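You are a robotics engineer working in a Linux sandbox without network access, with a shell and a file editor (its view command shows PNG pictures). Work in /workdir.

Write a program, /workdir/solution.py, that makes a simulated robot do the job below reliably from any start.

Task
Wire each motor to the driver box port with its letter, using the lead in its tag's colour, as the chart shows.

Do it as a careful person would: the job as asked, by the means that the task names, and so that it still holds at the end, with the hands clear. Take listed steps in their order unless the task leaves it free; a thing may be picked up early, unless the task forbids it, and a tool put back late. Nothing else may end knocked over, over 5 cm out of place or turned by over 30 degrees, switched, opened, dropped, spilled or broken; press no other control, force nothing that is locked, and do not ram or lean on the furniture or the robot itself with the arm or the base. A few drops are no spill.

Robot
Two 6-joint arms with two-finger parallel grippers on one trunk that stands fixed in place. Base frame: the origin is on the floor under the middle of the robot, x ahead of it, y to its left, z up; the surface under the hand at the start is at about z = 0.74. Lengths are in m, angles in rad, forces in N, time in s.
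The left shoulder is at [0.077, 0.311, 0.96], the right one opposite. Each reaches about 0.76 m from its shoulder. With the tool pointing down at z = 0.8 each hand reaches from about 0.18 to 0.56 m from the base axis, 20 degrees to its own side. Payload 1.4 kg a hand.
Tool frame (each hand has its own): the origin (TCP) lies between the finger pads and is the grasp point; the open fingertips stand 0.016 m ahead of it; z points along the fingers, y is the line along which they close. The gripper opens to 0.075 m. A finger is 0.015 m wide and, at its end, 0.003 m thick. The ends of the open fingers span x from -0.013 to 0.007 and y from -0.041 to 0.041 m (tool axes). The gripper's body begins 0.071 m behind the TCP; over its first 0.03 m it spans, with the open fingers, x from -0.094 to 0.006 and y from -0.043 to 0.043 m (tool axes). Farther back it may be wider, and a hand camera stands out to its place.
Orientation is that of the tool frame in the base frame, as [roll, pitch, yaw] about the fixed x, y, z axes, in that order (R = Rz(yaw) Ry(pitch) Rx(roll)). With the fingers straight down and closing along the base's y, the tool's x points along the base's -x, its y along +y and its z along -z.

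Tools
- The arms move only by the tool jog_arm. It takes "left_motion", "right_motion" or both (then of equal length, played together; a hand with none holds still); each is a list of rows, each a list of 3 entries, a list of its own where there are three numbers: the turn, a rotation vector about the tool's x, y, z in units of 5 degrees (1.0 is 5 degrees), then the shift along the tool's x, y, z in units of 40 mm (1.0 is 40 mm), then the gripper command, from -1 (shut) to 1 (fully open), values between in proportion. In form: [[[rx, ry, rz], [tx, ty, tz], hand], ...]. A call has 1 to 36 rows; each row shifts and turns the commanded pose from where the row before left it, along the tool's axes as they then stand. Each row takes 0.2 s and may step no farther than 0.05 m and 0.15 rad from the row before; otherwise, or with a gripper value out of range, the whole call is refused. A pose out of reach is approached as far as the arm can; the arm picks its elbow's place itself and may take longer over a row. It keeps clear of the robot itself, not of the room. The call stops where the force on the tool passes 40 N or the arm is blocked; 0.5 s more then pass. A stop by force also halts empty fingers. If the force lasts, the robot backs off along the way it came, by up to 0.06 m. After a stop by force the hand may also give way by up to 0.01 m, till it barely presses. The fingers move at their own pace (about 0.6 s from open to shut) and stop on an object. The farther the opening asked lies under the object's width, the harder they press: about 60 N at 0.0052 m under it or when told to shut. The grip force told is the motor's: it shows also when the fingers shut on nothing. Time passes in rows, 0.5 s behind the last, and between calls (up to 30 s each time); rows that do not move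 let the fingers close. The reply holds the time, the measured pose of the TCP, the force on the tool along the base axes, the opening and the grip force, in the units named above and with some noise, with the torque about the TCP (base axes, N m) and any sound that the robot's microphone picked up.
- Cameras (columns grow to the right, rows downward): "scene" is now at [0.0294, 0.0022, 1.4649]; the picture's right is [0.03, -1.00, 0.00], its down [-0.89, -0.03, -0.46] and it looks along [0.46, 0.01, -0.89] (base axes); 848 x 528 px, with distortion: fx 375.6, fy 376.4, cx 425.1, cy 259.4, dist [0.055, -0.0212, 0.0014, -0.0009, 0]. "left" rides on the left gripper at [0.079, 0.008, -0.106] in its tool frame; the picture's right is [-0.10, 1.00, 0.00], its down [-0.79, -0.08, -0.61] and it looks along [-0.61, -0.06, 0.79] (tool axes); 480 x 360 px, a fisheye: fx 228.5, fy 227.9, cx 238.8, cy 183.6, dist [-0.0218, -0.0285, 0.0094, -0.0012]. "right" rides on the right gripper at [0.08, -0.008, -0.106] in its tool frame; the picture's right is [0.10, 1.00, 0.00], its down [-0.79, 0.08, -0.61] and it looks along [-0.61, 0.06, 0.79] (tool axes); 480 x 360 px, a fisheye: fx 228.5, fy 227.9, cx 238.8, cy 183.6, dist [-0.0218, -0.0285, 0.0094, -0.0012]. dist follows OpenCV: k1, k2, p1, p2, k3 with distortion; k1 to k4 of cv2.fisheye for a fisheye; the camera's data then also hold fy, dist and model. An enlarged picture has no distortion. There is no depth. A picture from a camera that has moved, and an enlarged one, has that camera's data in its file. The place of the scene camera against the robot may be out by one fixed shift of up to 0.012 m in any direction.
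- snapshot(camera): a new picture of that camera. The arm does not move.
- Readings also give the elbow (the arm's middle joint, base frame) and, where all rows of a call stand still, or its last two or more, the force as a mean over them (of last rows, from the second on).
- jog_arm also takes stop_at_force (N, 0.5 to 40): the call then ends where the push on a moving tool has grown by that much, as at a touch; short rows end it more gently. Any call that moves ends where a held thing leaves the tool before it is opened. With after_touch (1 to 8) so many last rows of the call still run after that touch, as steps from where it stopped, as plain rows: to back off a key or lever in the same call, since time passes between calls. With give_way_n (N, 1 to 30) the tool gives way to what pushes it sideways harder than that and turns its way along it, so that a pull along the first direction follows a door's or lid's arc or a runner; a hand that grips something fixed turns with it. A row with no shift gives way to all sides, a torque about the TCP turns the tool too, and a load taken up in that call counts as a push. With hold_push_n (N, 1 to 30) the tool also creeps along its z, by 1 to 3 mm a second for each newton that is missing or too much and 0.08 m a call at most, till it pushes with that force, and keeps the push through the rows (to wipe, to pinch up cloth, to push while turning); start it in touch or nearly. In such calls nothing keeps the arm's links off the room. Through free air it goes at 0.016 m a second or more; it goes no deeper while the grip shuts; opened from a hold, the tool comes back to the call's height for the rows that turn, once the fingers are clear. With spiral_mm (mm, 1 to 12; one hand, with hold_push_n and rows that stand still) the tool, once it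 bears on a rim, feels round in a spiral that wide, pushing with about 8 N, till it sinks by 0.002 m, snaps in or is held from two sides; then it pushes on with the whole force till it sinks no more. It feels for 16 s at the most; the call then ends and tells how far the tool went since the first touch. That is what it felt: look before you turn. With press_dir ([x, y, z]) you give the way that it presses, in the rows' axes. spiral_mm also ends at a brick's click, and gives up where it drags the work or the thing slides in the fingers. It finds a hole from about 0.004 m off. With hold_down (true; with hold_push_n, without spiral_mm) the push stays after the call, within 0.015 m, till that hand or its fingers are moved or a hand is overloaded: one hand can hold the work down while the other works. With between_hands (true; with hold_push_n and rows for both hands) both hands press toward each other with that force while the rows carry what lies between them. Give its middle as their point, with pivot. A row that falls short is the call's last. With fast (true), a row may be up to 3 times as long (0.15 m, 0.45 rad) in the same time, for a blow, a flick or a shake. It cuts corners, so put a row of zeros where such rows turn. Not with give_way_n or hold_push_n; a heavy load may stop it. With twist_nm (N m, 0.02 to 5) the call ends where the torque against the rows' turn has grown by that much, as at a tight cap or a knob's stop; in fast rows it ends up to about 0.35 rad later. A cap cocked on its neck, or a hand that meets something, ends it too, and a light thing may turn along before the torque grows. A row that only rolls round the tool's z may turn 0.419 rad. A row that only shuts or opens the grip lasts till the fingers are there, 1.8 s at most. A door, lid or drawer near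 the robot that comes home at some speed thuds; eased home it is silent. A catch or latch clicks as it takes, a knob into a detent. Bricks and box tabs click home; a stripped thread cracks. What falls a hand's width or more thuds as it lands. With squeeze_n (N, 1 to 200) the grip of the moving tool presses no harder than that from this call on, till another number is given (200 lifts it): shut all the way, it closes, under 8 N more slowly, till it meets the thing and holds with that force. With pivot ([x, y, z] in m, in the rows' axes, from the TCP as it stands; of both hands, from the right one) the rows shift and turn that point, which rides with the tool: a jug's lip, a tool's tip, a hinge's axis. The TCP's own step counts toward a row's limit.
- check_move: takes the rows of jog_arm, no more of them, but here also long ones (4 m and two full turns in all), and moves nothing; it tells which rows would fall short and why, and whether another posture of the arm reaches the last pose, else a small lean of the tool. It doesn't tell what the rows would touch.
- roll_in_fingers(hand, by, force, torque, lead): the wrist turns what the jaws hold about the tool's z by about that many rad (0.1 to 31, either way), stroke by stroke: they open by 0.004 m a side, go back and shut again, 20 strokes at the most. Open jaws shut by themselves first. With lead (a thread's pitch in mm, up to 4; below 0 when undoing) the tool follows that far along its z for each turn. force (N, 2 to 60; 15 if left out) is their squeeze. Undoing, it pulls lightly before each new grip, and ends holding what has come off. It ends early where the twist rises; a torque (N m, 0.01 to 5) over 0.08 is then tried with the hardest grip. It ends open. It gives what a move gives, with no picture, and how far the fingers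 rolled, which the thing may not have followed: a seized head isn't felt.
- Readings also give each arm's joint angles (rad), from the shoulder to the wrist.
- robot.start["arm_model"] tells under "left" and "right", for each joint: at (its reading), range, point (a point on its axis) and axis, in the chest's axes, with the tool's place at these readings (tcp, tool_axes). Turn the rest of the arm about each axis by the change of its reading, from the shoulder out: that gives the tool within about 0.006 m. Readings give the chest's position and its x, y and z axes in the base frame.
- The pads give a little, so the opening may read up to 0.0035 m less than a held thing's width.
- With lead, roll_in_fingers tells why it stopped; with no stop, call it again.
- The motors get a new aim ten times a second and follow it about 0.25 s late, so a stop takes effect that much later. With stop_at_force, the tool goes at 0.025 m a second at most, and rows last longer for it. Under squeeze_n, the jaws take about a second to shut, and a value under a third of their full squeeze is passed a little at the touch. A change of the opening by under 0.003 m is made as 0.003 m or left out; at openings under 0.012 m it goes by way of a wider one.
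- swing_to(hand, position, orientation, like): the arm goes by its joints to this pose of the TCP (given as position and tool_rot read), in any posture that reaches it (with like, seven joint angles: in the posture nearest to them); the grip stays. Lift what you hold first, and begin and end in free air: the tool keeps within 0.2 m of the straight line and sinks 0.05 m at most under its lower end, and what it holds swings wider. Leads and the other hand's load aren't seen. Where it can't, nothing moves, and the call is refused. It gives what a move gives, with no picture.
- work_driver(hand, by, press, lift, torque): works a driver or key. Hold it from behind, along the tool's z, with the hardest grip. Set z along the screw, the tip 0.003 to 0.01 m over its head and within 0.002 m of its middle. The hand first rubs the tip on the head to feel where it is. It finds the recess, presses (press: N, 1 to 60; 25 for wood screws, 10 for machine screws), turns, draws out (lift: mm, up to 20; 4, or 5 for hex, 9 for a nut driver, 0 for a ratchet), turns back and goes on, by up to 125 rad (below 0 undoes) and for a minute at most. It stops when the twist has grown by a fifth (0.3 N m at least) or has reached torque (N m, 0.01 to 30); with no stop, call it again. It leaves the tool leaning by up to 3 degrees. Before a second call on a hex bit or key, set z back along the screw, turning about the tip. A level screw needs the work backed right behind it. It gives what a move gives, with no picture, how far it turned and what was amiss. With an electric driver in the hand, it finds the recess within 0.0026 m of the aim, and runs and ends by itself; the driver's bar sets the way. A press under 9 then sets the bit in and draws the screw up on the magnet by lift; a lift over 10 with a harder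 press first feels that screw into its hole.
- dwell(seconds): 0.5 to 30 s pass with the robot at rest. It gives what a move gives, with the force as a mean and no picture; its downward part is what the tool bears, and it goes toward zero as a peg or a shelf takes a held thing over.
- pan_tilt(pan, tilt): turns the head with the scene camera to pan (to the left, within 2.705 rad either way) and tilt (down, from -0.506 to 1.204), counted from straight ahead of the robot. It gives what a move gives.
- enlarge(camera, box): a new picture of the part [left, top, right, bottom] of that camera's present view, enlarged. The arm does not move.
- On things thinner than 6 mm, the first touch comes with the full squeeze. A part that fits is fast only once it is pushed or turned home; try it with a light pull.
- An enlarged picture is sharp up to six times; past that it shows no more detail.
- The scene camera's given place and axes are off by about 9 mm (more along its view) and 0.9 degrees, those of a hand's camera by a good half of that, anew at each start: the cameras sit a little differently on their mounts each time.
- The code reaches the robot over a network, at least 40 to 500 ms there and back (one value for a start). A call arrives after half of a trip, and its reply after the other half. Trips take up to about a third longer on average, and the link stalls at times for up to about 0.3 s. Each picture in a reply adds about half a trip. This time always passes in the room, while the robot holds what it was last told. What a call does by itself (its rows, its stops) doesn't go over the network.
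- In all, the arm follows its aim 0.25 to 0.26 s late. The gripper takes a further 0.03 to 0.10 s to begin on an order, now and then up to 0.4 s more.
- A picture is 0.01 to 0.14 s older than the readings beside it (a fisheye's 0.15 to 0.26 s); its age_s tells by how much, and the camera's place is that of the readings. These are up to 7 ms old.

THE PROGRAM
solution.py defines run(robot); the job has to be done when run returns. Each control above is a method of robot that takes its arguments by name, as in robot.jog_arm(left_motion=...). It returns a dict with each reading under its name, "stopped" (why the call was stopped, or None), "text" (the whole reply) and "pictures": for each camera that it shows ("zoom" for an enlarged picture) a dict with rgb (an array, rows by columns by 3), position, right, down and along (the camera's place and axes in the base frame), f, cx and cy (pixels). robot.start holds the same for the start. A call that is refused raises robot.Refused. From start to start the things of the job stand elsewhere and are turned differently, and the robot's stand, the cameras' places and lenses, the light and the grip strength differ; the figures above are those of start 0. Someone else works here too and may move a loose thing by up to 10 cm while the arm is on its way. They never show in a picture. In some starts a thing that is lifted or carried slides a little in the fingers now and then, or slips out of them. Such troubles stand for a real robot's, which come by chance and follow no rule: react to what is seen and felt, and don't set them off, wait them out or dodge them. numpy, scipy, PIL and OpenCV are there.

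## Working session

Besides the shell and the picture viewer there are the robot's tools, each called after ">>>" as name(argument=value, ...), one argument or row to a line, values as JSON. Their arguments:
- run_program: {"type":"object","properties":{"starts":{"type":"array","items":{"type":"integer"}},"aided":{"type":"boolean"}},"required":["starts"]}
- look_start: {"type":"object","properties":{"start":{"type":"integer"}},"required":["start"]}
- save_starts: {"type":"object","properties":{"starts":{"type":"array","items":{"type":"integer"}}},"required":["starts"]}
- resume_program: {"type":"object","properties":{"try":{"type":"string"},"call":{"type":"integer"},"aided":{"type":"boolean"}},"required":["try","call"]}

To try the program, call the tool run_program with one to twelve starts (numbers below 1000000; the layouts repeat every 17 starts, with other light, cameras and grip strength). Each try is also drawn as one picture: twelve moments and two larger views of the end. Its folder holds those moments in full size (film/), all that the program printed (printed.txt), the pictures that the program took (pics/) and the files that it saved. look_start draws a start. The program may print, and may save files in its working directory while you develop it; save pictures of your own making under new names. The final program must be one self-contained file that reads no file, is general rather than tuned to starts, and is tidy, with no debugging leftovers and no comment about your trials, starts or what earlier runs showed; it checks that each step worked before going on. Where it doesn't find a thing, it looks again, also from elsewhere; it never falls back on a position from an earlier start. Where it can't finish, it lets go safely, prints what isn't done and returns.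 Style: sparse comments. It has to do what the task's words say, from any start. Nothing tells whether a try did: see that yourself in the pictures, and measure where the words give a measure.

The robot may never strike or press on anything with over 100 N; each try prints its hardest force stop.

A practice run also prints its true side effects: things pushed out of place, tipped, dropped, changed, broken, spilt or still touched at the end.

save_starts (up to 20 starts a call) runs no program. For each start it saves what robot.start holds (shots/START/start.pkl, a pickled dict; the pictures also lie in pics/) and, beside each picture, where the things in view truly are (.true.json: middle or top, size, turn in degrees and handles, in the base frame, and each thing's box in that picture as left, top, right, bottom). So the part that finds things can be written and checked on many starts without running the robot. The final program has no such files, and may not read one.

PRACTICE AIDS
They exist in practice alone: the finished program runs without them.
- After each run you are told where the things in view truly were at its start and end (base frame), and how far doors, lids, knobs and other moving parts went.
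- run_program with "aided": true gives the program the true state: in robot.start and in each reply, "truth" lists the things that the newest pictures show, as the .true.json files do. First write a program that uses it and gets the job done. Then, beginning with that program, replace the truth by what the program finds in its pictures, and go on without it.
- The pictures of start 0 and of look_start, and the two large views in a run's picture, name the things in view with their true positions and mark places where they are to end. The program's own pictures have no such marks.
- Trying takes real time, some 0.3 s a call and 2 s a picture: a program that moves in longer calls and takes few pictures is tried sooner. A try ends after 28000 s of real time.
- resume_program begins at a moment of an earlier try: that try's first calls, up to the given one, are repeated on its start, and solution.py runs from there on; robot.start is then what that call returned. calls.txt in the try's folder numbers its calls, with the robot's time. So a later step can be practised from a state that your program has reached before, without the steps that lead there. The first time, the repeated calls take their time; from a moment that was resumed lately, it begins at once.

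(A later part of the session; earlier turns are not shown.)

View /workdir/tmp/a.png

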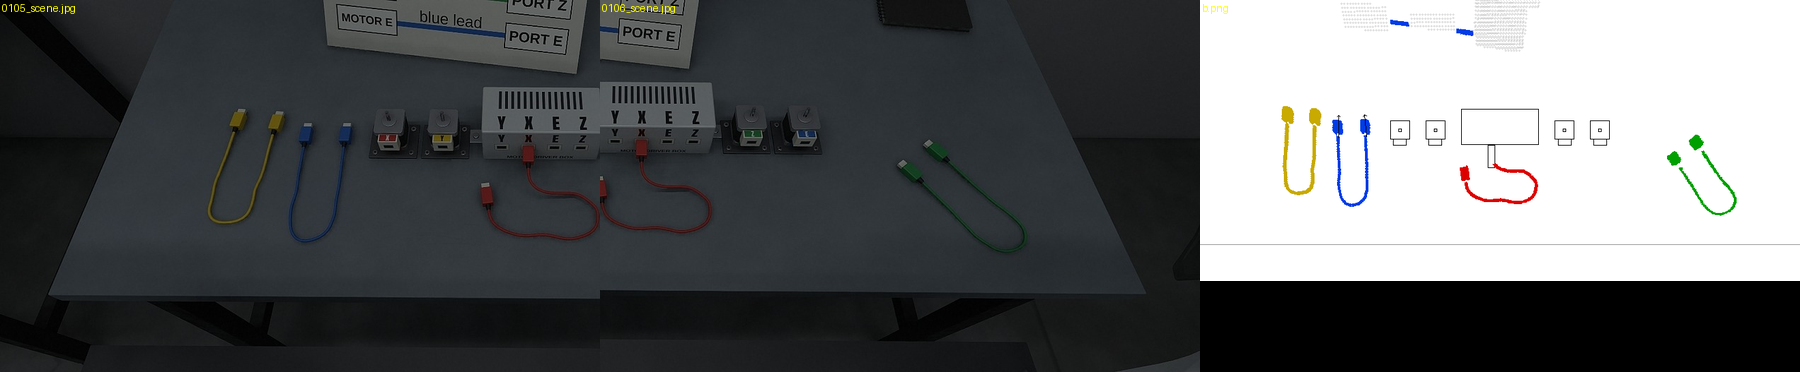

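```bash
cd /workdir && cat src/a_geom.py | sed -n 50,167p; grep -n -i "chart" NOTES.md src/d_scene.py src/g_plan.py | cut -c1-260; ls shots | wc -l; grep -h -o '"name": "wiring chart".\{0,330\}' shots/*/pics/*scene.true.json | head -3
```

```text
def grid(*axes):
    return np.stack(np.meshgrid(*axes, indexing="ij"), -1).reshape(-1, len(axes))


def camera_pose(picture):
    axes = np.array([picture["right"], picture["down"], picture["along"]], float).T
    return pose(Rotation.from_matrix(axes).as_matrix(), picture["position"])


def balanced(rgb):
    """Scales the channels so that the room's greys come out neutral and the table near GREY."""
    pixels = rgb[::4, ::4].reshape(-1, 3)
    pixels = pixels[pixels.mean(1) > 0.55 * np.percentile(pixels.mean(1), 80)] + 1
    cast = np.median(pixels / pixels.mean(1, keepdims=True), 0)
    return rgb * (GREY / np.clip(np.median(pixels.mean(1)), 70, 160) / cast).astype(np.float32)


class View:
    """A picture together with its camera's pose in some frame."""

    def __init__(self, picture, camera=None):
        self.rgb = balanced(np.asarray(picture["rgb"], np.float32))
        self.camera = camera_pose(picture) if camera is None else camera
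        self.focal = np.array([picture["f"], picture.get("fy", picture["f"])], float)
        self.centre = np.array([picture["cx"], picture["cy"]], float) - 0.5
        self.model = picture.get("model")
        self.dist = np.array(picture.get("dist", np.zeros(5)), float)
        self.size = np.array(self.rgb.shape[1::-1])
        self.blocked = np.zeros(self.rgb.shape[:2], np.float32)
        self.layers = {}

    @property
    def eye(self):
        return self.camera[:3, 3]

    def project(self, points):
        local = (np.asarray(points, float) - self.eye) @ self.camera[:3, :3]
        k = self.dist
        if self.model == "fisheye":
            radius = np.maximum(norm(local[..., :2]), 1e-9)
            angle = np.minimum(np.arctan2(radius, local[..., 2]), 1.7)
            a2 = angle * angle
            bent = angle * (1 + a2 * (k[0] + a2 * (k[1] + a2 * (k[2] + a2 * k[3]))))
            return local[..., :2] * (bent / radius)[..., None] * self.focal + self.centre
        xy = local[..., :2] / np.maximum(local[..., 2:], 1e-4)
        if self.model == "radial":
            x, y = xy[..., 0], xy[..., 1]
            r2 = np.minimum(x * x + y * y, 3.0)
            gain = 1 + r2 * (k[0] + r2 * (k[1] + r2 * k[4]))
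            xy = np.stack([x * gain + 2 * k[2] * x * y + k[3] * (r2 + 2 * x * x),
                           y * gain + 2 * k[3] * x * y + k[2] * (r2 + 2 * y * y)], -1)
        return xy * self.focal + self.centre

    def rays(self, pixels):
        xy = ((np.asarray(pixels, float) - self.centre) / self.focal).reshape(-1, 1, 2)
        if self.model == "fisheye":
            xy = cv2.fisheye.undistortPoints(xy, np.eye(3), self.dist)
        elif self.model == "radial":
            xy = cv2.undistortPoints(xy, np.eye(3), self.dist)
        return unit(np.c_[xy[:, 0], np.ones(len(xy))] @ self.camera[:3, :3].T)

    def sees(self, pixels, margin=3):
        inside = np.all((pixels >= margin) & (pixels <= self.size - 1 - margin), -1)
        if self.model == "fisheye":
            inside &= norm((pixels - self.centre) / self.focal) < 0.98
        return inside & (sample(self.blocked, pixels) < 0.01)

    def layer(self, name):
        """'white' is high on pale things only; a colour's name gives that colour's strength."""
        if name not in self.layers:
            if name == "grey":
                self.layers[name] = self.rgb.mean(2)
            elif name == "white":
                self.layers[name] = cv2.GaussianBlur(self.rgb, (0, 0), 0.5).min(2)
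            else:
                self.layers[name] = colour_strength(self.rgb, name)
        return self.layers[name]

    def tint(self, colour):
        """From 0 to 1: how surely each pixel has this colour."""
        if (colour,) not in self.layers:
            smooth = cv2.GaussianBlur(self.rgb, (0, 0), 0.7)
            self.layers[colour,] = np.clip((colour_strength(smooth, colour) / (smooth.max(2) + 20) - 0.14) / 0.16, 0, 1)
        return self.layers[colour,]

    def only(self, colour):
        """This view with whatever has another lead's colour blocked."""
        view = copy.copy(self)
        others = np.max([self.tint(other) for other in COLOURS if other != colour], 0) > 0.5
        view.blocked = np.maximum(self.blocked, cv2.dilate(others.astype(np.float32), np.ones((3, 3))))
        return view

    def slope(self, name, blur):
        blur = max(blur, 1.0)
        smooth = cv2.GaussianBlur(self.layer(name), (0, 0), blur)
        slope = np.dstack([cv2.Sobel(smooth, cv2.CV_32F, 1, 0), cv2.Sobel(smooth, cv2.CV_32F, 0, 1)]) * blur / 3
        return slope * (self.blocked < 0.01)[..., None]


def sample(image, pixels):
    pixels = np.clip(np.asarray(pixels, np.float32), -1e4, 1e4)
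    listed = pixels.reshape(-1, 2)
    count = len(listed)
    padded = np.pad(listed, ((0, 512 - count % 512), (0, 0))).reshape(-1, 512, 2)
    values = cv2.remap(image, padded, None, cv2.INTER_LINEAR, borderMode=cv2.BORDER_REPLICATE)
    return values.reshape((-1,) + image.shape[2:])[:count].reshape(pixels.shape[:-1] + image.shape[2:])


def colour_strength(rgb, colour):
    red, green, blue = np.moveaxis(rgb, -1, 0)
    if colour == "red":
        return red - np.maximum(green, blue) - np.maximum(green - blue, 0)
    if colour == "yellow":
        return np.minimum(red, 1.2 * green) - blue
    if colour == "green":
        return green - np.maximum(red, blue)
    return blue - 0.5 * (red + green)
21
"name": "wiring chart", "centre": [0.725, -0.048, 0.873], "size": [0.42, 0.193, 0.265], "yaw": -99.0, "tilt": 0, "foot_top_z": [0.74, 1.005], "box": [357, 50, 523, 188]}]}
"name": "wiring chart", "centre": [0.663, -0.057, 0.873], "size": [0.42, 0.193, 0.265], "yaw": -91.0, "tilt": 0, "foot_top_z": [0.74, 1.005], "box": [298, 26, 524, 191]}]}
```

```bash
cd /workdir && ls && wc -l src/*.py
```

```text
__pycache__
build.sh
exp
final.sh
geo.py
kin.py
mont.py
pics
runs
shots
solution.py
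src
start0
tmp
   12 src/0_head.py
  167 src/a_geom.py
  182 src/b_edges.py
  145 src/c_models.py
  170 src/d_leads.py
   56 src/d_scene.py
  230 src/e_hand.py
  155 src/f_bench.py
  363 src/g_plan.py
  351 src/h_job.py
 1831 total
```

```bash
cd /workdir && cat src/f_bench.py && cat exp/t55.py && cat exp/offline.py
```

```text
TABLE_Z = 0.74
HEAD_POSES = ((0.0, 1.03), (0.25, 0.95), (-0.25, 0.95), (0.0, 0.8))
TABLE_HALVES = [grid((-0.3, 0.32), ys, [0]) for ys in ((-0.06, 0.66), (-0.66, 0.06))]


class Lead:
    """One connection to make: its two sockets, by their y on the rig, and what was last seen of its lead."""

    def __init__(self, colour, letter, motor, port):
        self.colour, self.letter, self.motor, self.port = colour, letter, motor, port
        self.snapped, self.pushed_again, self.seated, self.stuck = set(), set(), [], []
        self.plugs, self.points = [], np.zeros((0, 3))
        self.changes_side = None
        self.moves = self.setbacks = self.misses = self.asides = self.untangles = 0

    @property
    def in_sight(self):
        return len(self.points) > 100

    @property
    def empty(self):
        return [y for y in sorted((self.motor, self.port), reverse=True) if y not in self.seated]


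class Bench:
    """The table as the head camera shows it. The rig's place in that picture defines the true frame."""

    def __init__(self, robot):
        self.robot = robot
        self.rig, self.leads = None, []
        self.head_turns = 0

    def picture(self, points=None):
        if points is None:
            view = View(self.robot.snapshot(camera="scene")["pictures"]["scene"])
        else:
            view = View(self.robot.enlarge(camera="scene", box=pixel_box(self.lens, points))["pictures"]["zoom"])
        view.camera = self.correction @ view.camera
        return view

    def find_rig(self, pan, tilt):
        self.robot.pan_tilt(pan=pan, tilt=tilt)
        self.correction = np.eye(4)
        self.lens = self.picture()
        leeway = [0.02] * 5 + [0.05]
        guess = box_candidates(self.lens, TABLE_Z)[0]
        view = self.picture(apply(guess, grid((-0.03, 0.1), (-0.28, 0.28), (0, 0.07))))
        fit = fit_model(view, RigModel(), guess, leeway)
        ports, motors, colours = read_labels(view, fit.frame)
        model = RigModel(ports)
        fit = fit_model(view, model, fit.frame, leeway)
        note('rig', show(fit.frame), '%.2f %d' % (fit.share, fit.support), ports, motors, colours)  #D
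        if fit.share < 0.55:
            return False
        if self.rig is None:
            self.rig, self.model = flat(*fit.frame[:2, 3], TABLE_Z, heading(fit.frame)), model
            self.leads = [Lead(colour, letter, y, PORT_Y[ports.index(letter)])
                          for colour, letter, y in zip(colours, motors, MOTOR_Y)]
        self.correction = self.rig @ inverse(fit.frame)
        self.lens.camera = self.correction @ self.lens.camera
        return True

    def look_anew(self):
        """Turns the head to its next pose that shows the rig."""
        for _ in HEAD_POSES:
            self.head_turns += 1
            if self.find_rig(*HEAD_POSES[(self.head_turns - 1) % len(HEAD_POSES)]):
                return True
        return False

    def seat(self, y):
        return self.rig @ pose(at=(-PLUG_BODY[1, 0], y, SOCKET_Z))

    def local(self, points):
        return apply(inverse(self.rig), points)

    def solids(self):
        """Boxes in the rig's frame: the rig and the plugs that sit in it, with the start of their cables."""
        stub = np.array([(-50, -8, 25), (0, 8, 42)]) * MM
        return np.array(list(RIG_SOLIDS) + [at_y(stub, y) for lead in self.leads for y in lead.seated + lead.stuck])

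    def hide_rig(self, view):
        for solid in self.solids():
            block(view, apply(self.rig, corners(solid)), 1.5 * MM)

    def hide_chart(self, view):
        """Blocks the large pale things in the view; returns the part of the table that they cover."""
        pale = ((view.layer("white") > 1.3 * GREY) & (view.blocked < 0.01)).astype(np.uint8)
        pale = cv2.morphologyEx(pale, cv2.MORPH_CLOSE, np.ones((17, 17), np.uint8))
        pale = cv2.morphologyEx(pale, cv2.MORPH_OPEN, np.ones((19, 19), np.uint8))
        view.blocked[cv2.dilate(pale, np.ones((5, 5), np.uint8)) > 0] = 1
        rows, columns = np.nonzero(pale[::5, ::5])
        points = on_level(view, 5 * np.c_[columns, rows], TABLE_Z) if len(rows) else np.zeros((0, 3))
        return points[self.local(points)[:, 0] > BOX[1, 0] - 0.02]

    def survey(self):
        self.views = [self.picture(apply(self.rig, half)) for half in TABLE_HALVES]
        for lead in self.leads:
            taken = [y for y in (lead.motor, lead.port) if self.shows_plug(lead.colour, self.seat(y))]
            home = [y for y in taken if self.is_home(lead, y, wired=len(taken) == 2)]
            if len(home) > len(lead.seated):
                lead.moves = 0
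            lead.seated, lead.stuck = home, [y for y in taken if y not in home]
        for view in self.views:
            self.hide_rig(view)
        self.chart = cKDTree(np.concatenate([self.hide_chart(view) for view in self.views])[:, :2])
        for lead in self.leads:
            points = np.concatenate([coloured_points(view.only(lead.colour), lead.colour, TABLE_Z + CABLE_RADIUS)
                                     for view in self.views])
            lead.points, lead.plugs = without_specks(points[self.local(points)[:, 0] < 0.3]), []

    def view_of(self, frame):
        return min(self.views, key=lambda view: norm(view.project(frame[:3, 3]) - view.size / 2))

    def shows_plug(self, colour, plug):
        view = self.view_of(plug)
        top = apply(plug, grid(np.arange(-9, 8, 2) * MM, (-4 * MM, 0, 4 * MM), [PLUG_BODY[1, 2]]))
        share = sample(view.tint(colour), view.project(top)).mean()
        if 0.2 < share < 0.9: note('seated?', colour, share)  #D
        return share > 0.5

    def is_home(self, lead, y, wired):
        """Whether a plug is all the way in its socket. Once its lead is wired, it should also sit straight."""
        view = self.view_of(self.seat(y))
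        rig = fit_model(view, self.model, self.rig, [0.002] * 3 + [0.005] * 3, stages=(1.4, 1)).frame
        seat = rig @ inverse(self.rig) @ self.seat(y)
        leeway = [0.005, 0.003, 0.0003, 0.02, 0.02, 0.15]
        fit = fit_plug(view.only(lead.colour), lead.colour, [seat @ pose(at=(-2 * MM, 0, 0))], leeway)
        plug = inverse(seat) @ fit.frame
        note('short', lead.colour, y, show(plug), fit.share)  #D
        askew = wired and y not in lead.pushed_again and abs(heading(plug)) > np.radians(4.5)
        return -plug[0, 3] < (2.0 if y in lead.snapped else 1.4) * MM and not askew

    def find_plugs(self, lead):
        leeway = [0.01, 0.01, 0.0005, 0.02, 0.02, 0.2]
        fits = [fit for view in self.views for fit in find_plugs(view.only(lead.colour), lead.colour, TABLE_Z, leeway)]
        lead.plugs = []
        for fit in sorted(fits, key=lambda fit: -fit.votes):
            if len(lead.plugs) < len(lead.empty) and all(gap(fit.frame, plug)[0] > 0.011 for plug in lead.plugs):
                lead.plugs.append(flat(*fit.frame[:2, 3], TABLE_Z + PLUG_BODY[1, 2], heading(fit.frame)))
                note('plug', lead.colour, show(inverse(self.rig) @ fit.frame), '%.2f %.2f' % (fit.share, fit.agreement))  #D

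    def others(self, lead):
        return np.concatenate([other.points for other in self.leads if other is not lead])

    def distance_to_rig(self, points):
        solids, local = self.solids(), self.local(points)[:, None]
        return norm(np.maximum(np.maximum(solids[:, 0] - local, local - solids[:, 1]), 0)).min(1)

    def clearance(self, points):
        """How near each point comes to the rig, its plugs or the chart."""
        return np.minimum(self.distance_to_rig(points), self.chart.query(points[:, :2])[0] - 0.008)

    def hides(self, points, eye):
        return hidden_by(self.solids(), self.local(points), self.local(eye), -3 * MM).any()
exec(open('/workdir/exp/offline.py').read())
import sys
run,col,n=sys.argv[1],sys.argv[2],int(sys.argv[3])
J=job_at(run,n); b=J.bench; P=J.planner; note=lambda *a:None
b.survey(); lead=[l for l in b.leads if l.colour==col][0]; b.find_plugs(lead)
print([show(inverse(b.rig)@p) for p in lead.plugs],'behind',P.behind_rig(lead.plugs,lead.points),len(lead.points))
print('chart',b.local(np.c_[b.chart.data,np.full(len(b.chart.data),.74)]).min(0),b.local(np.c_[b.chart.data,np.full(len(b.chart.data),.74)]).max(0))
m=P.by_plug(lead,lead.plugs,lead.points); print(m and (m.hand.side,show(inverse(b.rig)@m.way[-1])))
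Image.fromarray(draw(J)).save('/workdir/tmp/b.png')
# offline helpers: load a checkpointed job with its survey pictures
exec(open('/workdir/exp/lib.py').read())
def note(*a): print(*a)
def show(T): return '%s %s'%((T[:3,3]*1000).round(0),eul(T).round(0))
src=open('/workdir/exp/dbg.py').read()
exec(src[src.index('def thaw'):src.index('def checkpoint')])
def picture(run,n,R=None):
    R=R or replies(run); x=[x for x in R if x[0]==n][0]
    (k,p),=x[3]['cams'].items(); p=dict(p); p['rgb']=cv2.imread(glob.glob(f'/workdir/runs/{run}/p/{n:04d}_*')[0])[...,::-1]; return p
class Replay:
    def __init__(self,run,n): self.run,self.n,self.R=run,n,replies(run)
    Refused=KeyError
    def check_move(self,**k): return {'text':'every row is in reach'}
    def enlarge(self,camera,box): self.n+=1; return {'pictures':{'zoom':picture(self.run,self.n,self.R)}}
    def snapshot(self,camera): self.n+=1; return {'pictures':{camera:picture(self.run,self.n,self.R)}}
def job_at(run,n):
    J=thaw(pickle.load(open(f'/workdir/runs/{run}/ck/{n}.pkl','rb')),Replay(run,n-2),{})
    for l in J.bench.leads:
        for k,v in dict(snapped=l.__dict__.get('latched',set()),stuck=[],moves=0,setbacks=0,misses=0,asides=0,untangles=0,pushed_again=set()).items(): l.__dict__.setdefault(k,v)
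    J.__dict__.setdefault("latest",None)
    for h in J.hands: h.__dict__.setdefault('gate',pose(leaning(0, 0.2), (0.37, h.sign * 0.33, 0.94)))
    for h in J.hands: h.__dict__.setdefault('rest',pose(leaning(0, 0.3), (0.2, h.sign * 0.53, 1.0)))
    return J
RGB={'red':(220,0,0),'yellow':(200,170,0),'green':(0,160,0),'blue':(0,60,230)}
def draw(J,ways=(),size=1.5):
    b=J.bench; im=np.full((int(620/size),int(1320/size),3),255,'u1')
    def P(p): x,y,_=b.local(p); return (int((0.66-y)*1000/size),int((0.32-x)*1000/size))
    for p in b.chart.data: cv2.circle(im,P(np.r_[p,0.74]),1,(200,200,200))
    for s in b.solids(): cv2.rectangle(im,P(apply(b.rig,s[0])),P(apply(b.rig,s[1])),(0,0,0))
    cv2.line(im,P(apply(b.rig,(-.22,-1,0))),P(apply(b.rig,(-.22,1,0))),(150,150,150))
    for l in b.leads:
        for p in l.points: cv2.circle(im,P(p),0,RGB[l.colour])
        for T in l.plugs: cv2.arrowedLine(im,P(apply(T,(-.02,0,0))),P(apply(T,(.03,0,0))),(0,0,0))
    for way in ways:
        cv2.polylines(im,[np.array([P(T[:3,3]) for T in way])],False,(255,0,255))
        for T in way: cv2.line(im,P(T[:3,3]),P(apply(T,(-.02,0,0))),(0,180,180))
    return im
```

```bash
cd /workdir && cat src/0_head.py src/a_geom.py src/d_leads.py src/d_scene.py
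```

```text
"""Wires each motor to the driver box port with its letter, using the lead in its tag's colour."""
import copy
import itertools
from collections import namedtuple
from contextlib import suppress

import cv2
import numpy as np
from scipy.ndimage import gaussian_filter1d
from scipy.sparse.csgraph import connected_components
from scipy.spatial import ConvexHull, cKDTree
from scipy.spatial.transform import Rotation
MM = 0.001
UP = np.array([0.0, 0.0, 1.0])
GREY = 120.0
COLOURS = ("red", "yellow", "green", "blue")


def pose(rot=None, at=(0, 0, 0)):
    out = np.eye(4)
    out[:3, :3] = np.eye(3) if rot is None else rot
    out[:3, 3] = at
    return out


def inverse(frame):
    return pose(frame[:3, :3].T, -frame[:3, :3].T @ frame[:3, 3])


def apply(frame, points):
    return np.asarray(points, float) @ frame[:3, :3].T + frame[:3, 3]


def turn(vector):
    return Rotation.from_rotvec(vector).as_matrix()


def turn_of(rot):
    return Rotation.from_matrix(rot).as_rotvec()


def flat(x, y, z, yaw):
    return pose(turn([0, 0, yaw]), (x, y, z))


def heading(frame):
    return float(np.arctan2(frame[1, 0], frame[0, 0]))


def wrap(angle):
    return (angle + np.pi) % (2 * np.pi) - np.pi


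def norm(vectors):
    return np.linalg.norm(vectors, axis=-1)


def unit(vectors):
    vectors = np.asarray(vectors, float)
    return vectors / np.maximum(norm(vectors), 1e-12)[..., None]


def grid(*axes):
    return np.stack(np.meshgrid(*axes, indexing="ij"), -1).reshape(-1, len(axes))


def camera_pose(picture):
    axes = np.array([picture["right"], picture["down"], picture["along"]], float).T
    return pose(Rotation.from_matrix(axes).as_matrix(), picture["position"])


def balanced(rgb):
    """Scales the channels so that the room's greys come out neutral and the table near GREY."""
    pixels = rgb[::4, ::4].reshape(-1, 3)
    pixels = pixels[pixels.mean(1) > 0.55 * np.percentile(pixels.mean(1), 80)] + 1
    cast = np.median(pixels / pixels.mean(1, keepdims=True), 0)
    return rgb * (GREY / np.clip(np.median(pixels.mean(1)), 70, 160) / cast).astype(np.float32)


class View:
    """A picture together with its camera's pose in some frame."""

    def __init__(self, picture, camera=None):
        self.rgb = balanced(np.asarray(picture["rgb"], np.float32))
        self.camera = camera_pose(picture) if camera is None else camera
        self.focal = np.array([picture["f"], picture.get("fy", picture["f"])], float)
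        self.centre = np.array([picture["cx"], picture["cy"]], float) - 0.5
        self.model = picture.get("model")
        self.dist = np.array(picture.get("dist", np.zeros(5)), float)
        self.size = np.array(self.rgb.shape[1::-1])
        self.blocked = np.zeros(self.rgb.shape[:2], np.float32)
        self.layers = {}

    @property
    def eye(self):
        return self.camera[:3, 3]

    def project(self, points):
        local = (np.asarray(points, float) - self.eye) @ self.camera[:3, :3]
        k = self.dist
        if self.model == "fisheye":
            radius = np.maximum(norm(local[..., :2]), 1e-9)
            angle = np.minimum(np.arctan2(radius, local[..., 2]), 1.7)
            a2 = angle * angle
            bent = angle * (1 + a2 * (k[0] + a2 * (k[1] + a2 * (k[2] + a2 * k[3]))))
            return local[..., :2] * (bent / radius)[..., None] * self.focal + self.centre
        xy = local[..., :2] / np.maximum(local[..., 2:], 1e-4)
        if self.model == "radial":
            x, y = xy[..., 0], xy[..., 1]
            r2 = np.minimum(x * x + y * y, 3.0)
            gain = 1 + r2 * (k[0] + r2 * (k[1] + r2 * k[4]))
            xy = np.stack([x * gain + 2 * k[2] * x * y + k[3] * (r2 + 2 * x * x),
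                           y * gain + 2 * k[3] * x * y + k[2] * (r2 + 2 * y * y)], -1)
        return xy * self.focal + self.centre

    def rays(self, pixels):
        xy = ((np.asarray(pixels, float) - self.centre) / self.focal).reshape(-1, 1, 2)
        if self.model == "fisheye":
            xy = cv2.fisheye.undistortPoints(xy, np.eye(3), self.dist)
        elif self.model == "radial":
            xy = cv2.undistortPoints(xy, np.eye(3), self.dist)
        return unit(np.c_[xy[:, 0], np.ones(len(xy))] @ self.camera[:3, :3].T)

    def sees(self, pixels, margin=3):
        inside = np.all((pixels >= margin) & (pixels <= self.size - 1 - margin), -1)
        if self.model == "fisheye":
            inside &= norm((pixels - self.centre) / self.focal) < 0.98
        return inside & (sample(self.blocked, pixels) < 0.01)

    def layer(self, name):
        """'white' is high on pale things only; a colour's name gives that colour's strength."""
        if name not in self.layers:
            if name == "grey":
                self.layers[name] = self.rgb.mean(2)
            elif name == "white":
                self.layers[name] = cv2.GaussianBlur(self.rgb, (0, 0), 0.5).min(2)
            else:
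                self.layers[name] = colour_strength(self.rgb, name)
        return self.layers[name]

    def tint(self, colour):
        """From 0 to 1: how surely each pixel has this colour."""
        if (colour,) not in self.layers:
            smooth = cv2.GaussianBlur(self.rgb, (0, 0), 0.7)
            self.layers[colour,] = np.clip((colour_strength(smooth, colour) / (smooth.max(2) + 20) - 0.14) / 0.16, 0, 1)
        return self.layers[colour,]

    def only(self, colour):
        """This view with whatever has another lead's colour blocked."""
        view = copy.copy(self)
        others = np.max([self.tint(other) for other in COLOURS if other != colour], 0) > 0.5
        view.blocked = np.maximum(self.blocked, cv2.dilate(others.astype(np.float32), np.ones((3, 3))))
        return view

    def slope(self, name, blur):
        blur = max(blur, 1.0)
        smooth = cv2.GaussianBlur(self.layer(name), (0, 0), blur)
        slope = np.dstack([cv2.Sobel(smooth, cv2.CV_32F, 1, 0), cv2.Sobel(smooth, cv2.CV_32F, 0, 1)]) * blur / 3
        return slope * (self.blocked < 0.01)[..., None]


def sample(image, pixels):
    pixels = np.clip(np.asarray(pixels, np.float32), -1e4, 1e4)
    listed = pixels.reshape(-1, 2)
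    count = len(listed)
    padded = np.pad(listed, ((0, 512 - count % 512), (0, 0))).reshape(-1, 512, 2)
    values = cv2.remap(image, padded, None, cv2.INTER_LINEAR, borderMode=cv2.BORDER_REPLICATE)
    return values.reshape((-1,) + image.shape[2:])[:count].reshape(pixels.shape[:-1] + image.shape[2:])


def colour_strength(rgb, colour):
    red, green, blue = np.moveaxis(rgb, -1, 0)
    if colour == "red":
        return red - np.maximum(green, blue) - np.maximum(green - blue, 0)
    if colour == "yellow":
        return np.minimum(red, 1.2 * green) - blue
    if colour == "green":
        return green - np.maximum(red, blue)
    return blue - 0.5 * (red + green)
class Patch:
    """The pixels around a place where a plug may be, for judging poses by the colours they predict."""

    def __init__(self, view, colour, centre):
        self.eye = view.eye
        across = unit(np.cross(centre - view.eye, view.camera[:3, 1]))
        steps = np.arange(-30, 30.1, 1.2) * MM
        points = centre + grid(steps, steps) @ [across, np.cross(unit(centre - view.eye), across)]
        pixels = view.project(points)
        self.rays, self.seen = unit(points - view.eye), view.sees(pixels, 0)
        tint, rgb = sample(view.tint(colour), pixels), sample(view.rgb, pixels)
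        pale = np.clip((rgb.min(1) / GREY - 1.0) / 0.3, 0, 1)
        dark = np.clip((0.8 - rgb.max(1) / GREY) / 0.25, 0, 1)
        self.votes = (2 * np.c_[tint, pale, dark, tint] - 1) * (1, 1.5, 1.5, 0.7) * self.seen[:, None]

    def match(self, plug):
        """The sum of the votes for a plug in that pose, and the share of its pixels that agree."""
        parts = [PLUG_BODY, PLUG_NOSE, PLUG_CONE, PLUG_TAIL]
        hits = ray_hits(parts, apply(inverse(plug), self.eye), self.rays @ plug[:3, :3])
        covered = np.isfinite(hits.min(1)) & self.seen
        votes = self.votes[covered, hits[covered].argmin(1)]
        return float(votes.sum()), float(np.sum(votes > 0) / max(len(votes), 40))


def on_level(view, pixels, z):
    rays = view.rays(pixels)
    return view.eye + rays * ((z - view.eye[2]) / np.minimum(rays[:, 2], -0.02))[:, None]


def thick_spots(view, colour, z):
    """The middles, at height z, of the patches of a colour that are too thick to be cable."""
    mask = ((view.tint(colour) > 0.5) & (view.blocked < 0.01)).astype(np.uint8)
    if not len(rows):
        return np.zeros((0, 3))
    pixels = np.c_[columns, rows]
    size = norm(on_level(view, pixels, z) - view.eye) / view.focal[0]
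    width = 2 * int(4.5 * MM / np.median(size)) + 1
    bridged = cv2.morphologyEx(mask, cv2.MORPH_CLOSE, np.ones((width, width), np.uint8)) & (view.blocked > 0.01)
    filled = cv2.morphologyEx(mask | bridged, cv2.MORPH_CLOSE, np.ones((3, 3), np.uint8))
    cores = np.zeros_like(mask)
    cores[rows, columns] = (cv2.distanceTransform(filled, cv2.DIST_L2, 5)[rows, columns] - 0.5) * size > 3.7 * MM
    cores = cv2.morphologyEx(cores, cv2.MORPH_CLOSE, np.ones((width, width), np.uint8)) & (cores | bridged)
    _, labels, stats, _ = cv2.connectedComponentsWithStats(cores)
    middles = []
    for label in np.argsort(-stats[1:, cv2.CC_STAT_AREA])[:8] + 1:
        core = np.argwhere(labels == label)[:, ::-1]
        middles.append(core.mean(0))
        along = (core - core.mean(0)) @ np.linalg.svd(core - core.mean(0), full_matrices=False)[2][0]
        if np.ptp(along) * norm(on_level(view, core[:1], z) - view.eye) > 0.025 * view.focal[0]:  # two plugs that touch
            middles += [core[along > 0].mean(0), core[along < 0].mean(0)]
    return on_level(view, np.array(middles), z) if middles else np.zeros((0, 3))


def fit_plug(view, colour, guesses, leeway):
    """Refines the guesses that match best; returns the best fit, with its match as agreement."""
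    patch = Patch(view, colour, guesses[0][:3, 3])
    model, fits = PlugModel(colour), []
    for guess in sorted(guesses, key=lambda plug: -patch.match(plug)[0])[:3]:
        across = unit(np.cross(guess[:3, 3] - view.eye, UP))
        steps = np.arange(-5, 5.1, 0.7) * MM
        shifts = grid(steps, steps) @ [across, np.cross(UP, across)]
        guess = best_shift(view, model(apply(inverse(guess), view.eye)), guess, shifts, 0.7 * MM)
        fit = fit_model(view, model, guess, leeway)
        fit.votes, fit.agreement = patch.match(fit.frame)
        fits.append(fit)
    return max(fits, key=lambda fit: fit.votes * (0.5 + fit.share))


def lying_poses(middle, table_z):
    """A plug flat on the table, on its broad or its narrow side, in every direction."""
    return [flat(*middle[:2], table_z + height, yaw) @ pose(turn([roll, 0, 0]))
            for roll, height in ((0, PLUG_BODY[1, 2]), (np.pi / 2, PLUG_BODY[1, 1]))
            for yaw in np.radians(np.arange(0, 360, 12))]


def find_plugs(view, colour, table_z, leeway):
    """The plugs of a colour that lie on the table, the surest first."""
    spots = thick_spots(view, colour, table_z + PLUG_BODY[1, 2])
    fits = [fit_plug(view, colour, lying_poses(spot, table_z), leeway) for spot in spots]
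    found = []
    for fit in sorted(fits, key=lambda fit: -fit.agreement - fit.share):
        if fit.agreement > 0.75 and fit.share > 0.5 and all(gap(fit.frame, other.frame)[0] > 0.011 for other in found):
            found.append(fit)
    return found


def plug_near(view, colour, expected):
    """The plug that lies about as expected, though it may be propped up by its cable; or None."""
    middle = expected[:3, 3]
    spots = view.eye + unit(thick_spots(view, colour, middle[2]) - view.eye) * norm(middle - view.eye)
    tilts = [pose(Rotation.from_euler("xyz", angles, degrees=True).as_matrix())
             for angles in grid((-25, 0, 25), (-12, 0, 12, 24), (-12, 0, 12))]
    found = []
    for spot in sorted(spots[norm(spots - middle) < 0.036], key=lambda spot: norm(spot - middle))[:3]:
        level = flat(*spot, heading(expected))
        found.append(fit_plug(view, colour, [level], [0.01] * 3 + [0.08, 0.08, 0.2]))
        if found[-1].share < 0.85 or found[-1].agreement < 0.88:
            found.append(fit_plug(view, colour, [level @ tilt for tilt in tilts], [0.01] * 3 + [0.2] * 3))
    return max((fit for fit in found if fit.share > 0.55 and fit.agreement > 0.7), default=None,
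               key=lambda fit: fit.share + fit.agreement - np.dot(gap(fit.frame, expected), (5, 0.2)))


def coloured_points(view, colour, z):
    """Where the view shows a colour, if that lies at height z; about one point in each square millimetre."""
    rows, columns = np.nonzero((view.tint(colour) > 0.5) & (view.blocked < 0.01))
    if not len(rows):
        return np.zeros((0, 3))
    points = on_level(view, np.c_[columns, rows], z)
    return points[np.unique(np.round(points[:, :2] / MM), axis=0, return_index=True)[1]]


def pieces(points, link=4.5 * MM, least=15):
    """The connected groups of more than so many points."""
    if not len(points):
        return []
    tree = cKDTree(points)
    groups = connected_components(tree.sparse_distance_matrix(tree, link))[1]
    return [points[groups == group] for group in np.flatnonzero(np.bincount(groups) > least)]


def without_specks(points):
    """Drops small lone groups, as come up where two other colours meet."""
    return np.concatenate(pieces(points, 5 * MM, 70) + [points[:0]])


def distances(points, others):
    """How far each point lies from the nearest of others, seen from above."""
    points = np.asarray(points, float)
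    if not len(others):
        return np.full(points.shape[:-1], np.inf)
    return cKDTree(np.asarray(others)[:, :2]).query(points[..., :2])[0]


def farthest(points, others):
    return points[np.argmax(distances(points, others))]


def underpasses(points, over):
    """The places where a cable is broken in the picture because another lies across it."""
    found = []
    for pair in itertools.combinations(pieces(points), 2):
        ends = np.array([piece[np.argmin(distances(piece, rest))] for piece, rest in (pair, pair[::-1])])
        place = ends.mean(0)
        if norm(ends[0] - ends[1]) < 0.022 and distances(place, over) < 3.5 * MM:
            across = over[distances(over, [place]) < 0.01]
            if norm(across.mean(0) - place) < 4 * MM:
                found.append(place)
    return found


def depths(points, outline):
    """How far each point lies inside the convex hull of outline, seen from above; below 0 outside."""
    sides = ConvexHull(outline[:, :2], qhull_options="QJ").equations
    return -(points[:, :2] @ sides[:, :2].T + sides[:, 2]).max(1)


def strands(points):
    """Frames on the cable's middle line, with x along it, wherever the points form one thin line."""
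    if not len(points):
        return []
    tree, found = cKDTree(points), []
    for seed in points[np.unique(np.round(points[:, :2] / (5 * MM)), axis=0, return_index=True)[1]]:
        near = points[tree.query_ball_point(seed, 9 * MM)]
        if len(near) < 18:
            continue
        spread, axes = np.linalg.eigh(np.cov(near[:, :2].T))
        if spread[0] < (2.1 * MM) ** 2 and spread[1] > (4 * MM) ** 2:
            found.append(flat(*near.mean(0), np.arctan2(axes[1, 1], axes[0, 1])))
    return found
def pixel_box(view, points):
    pixels = view.project(points)
    low = np.clip(pixels.min(0), 0, view.size - 12)
    high = np.clip(pixels.max(0), low + 12, view.size)
    return [int(round(value)) for value in (*low, *high)]


def top_view(view, image, frame, xs, ys, z):
    """The picture as it would lie on a level plane of frame; rows run along x, columns along y."""
    points = apply(frame, grid(xs, ys, [z]))
    return sample(image, view.project(points).reshape(len(xs), len(ys), 2))


def box_candidates(view, table_z):
    """Places where the picture looks like the lid of the driver box, best first."""
    cell = 2 * MM
    fine = np.ones((320, 680), np.float32)
    for shape in vent_slots() + [top_letter("X", y) for y in PORT_Y]:
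        cv2.fillPoly(fine, [np.round((np.array(shape)[:, 1::-1] - BOX[0, 1::-1]) / cell * 8).astype(np.int32)], 0.0)
    lid = cv2.GaussianBlur(cv2.resize(fine, (85, 40), interpolation=cv2.INTER_AREA), (0, 0), 1.1)[1:-1, 1:-1]
    xs, ys = np.arange(0.2, 0.9, cell), np.arange(-0.6, 0.6, cell)
    found = []
    for yaw in np.radians(np.arange(-30, 31, 3)):
        frame = flat(0, 0, table_z, yaw)
        level = top_view(view, view.layer("grey"), frame, xs, ys, BOX[1, 2])
        match = cv2.matchTemplate(level, lid, cv2.TM_CCOEFF_NORMED)
        row, column = np.unravel_index(np.argmax(match), match.shape)
        shift = (xs[row] - 1.5 * cell - BOX[0, 0], ys[column] - 1.5 * cell - BOX[0, 1], 0)
        found.append((float(match[row, column]), frame @ pose(at=shift)))
    return [frame for _, frame in sorted(found, key=lambda item: -item[0])]


def letter_scores(view, rig, near, height, y, z):
    """How much a letter that lies flat on the rig looks like each known one (either way of contrast)."""
    us, vs = np.linspace(-0.48, 0.48, 41), np.linspace(-0.09, 1.09, 50)
    patch = top_view(view, view.rgb, rig, near + height * vs, y - height * us, z)
    ground = np.median(patch[8:-8, [1, 2, 3, -4, -3, -2]].reshape(-1, 3), 0)
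    ink = norm(patch - ground).astype(np.float32)
    scores = {}
    for letter, outline in GLYPHS.items():
        glyph = np.zeros((42, 31), np.float32)
        cv2.fillPoly(glyph, [np.round((np.array(outline) * 0.415 + (15, 0)) * 16).astype(np.int32)], 1.0, shift=4)
        scores[letter] = float(cv2.matchTemplate(ink, cv2.GaussianBlur(glyph, (0, 0), 1.3), cv2.TM_CCOEFF_NORMED).max())
    return scores, ground


def best_order(scores, names):
    return max(itertools.permutations(names), key=lambda order: sum(row[name] for row, name in zip(scores, order)))


def read_labels(view, rig):
    """The ports' letters, and the letter and colour of each motor's tag, from left to right."""
    ports = [letter_scores(view, rig, 5.5 * MM, 21.7 * MM, y, BOX[1, 2])[0] for y in PORT_Y]
    tags = [letter_scores(view, rig, 1.4 * MM, 9.3 * MM, y, TAG_Z) for y in MOTOR_Y]
    tints = [{colour: colour_strength(ground, colour) / ground.max() for colour in COLOURS} for _, ground in tags]
    return best_order(ports, GLYPHS), best_order([scores for scores, _ in tags], GLYPHS), best_order(tints, COLOURS)
```

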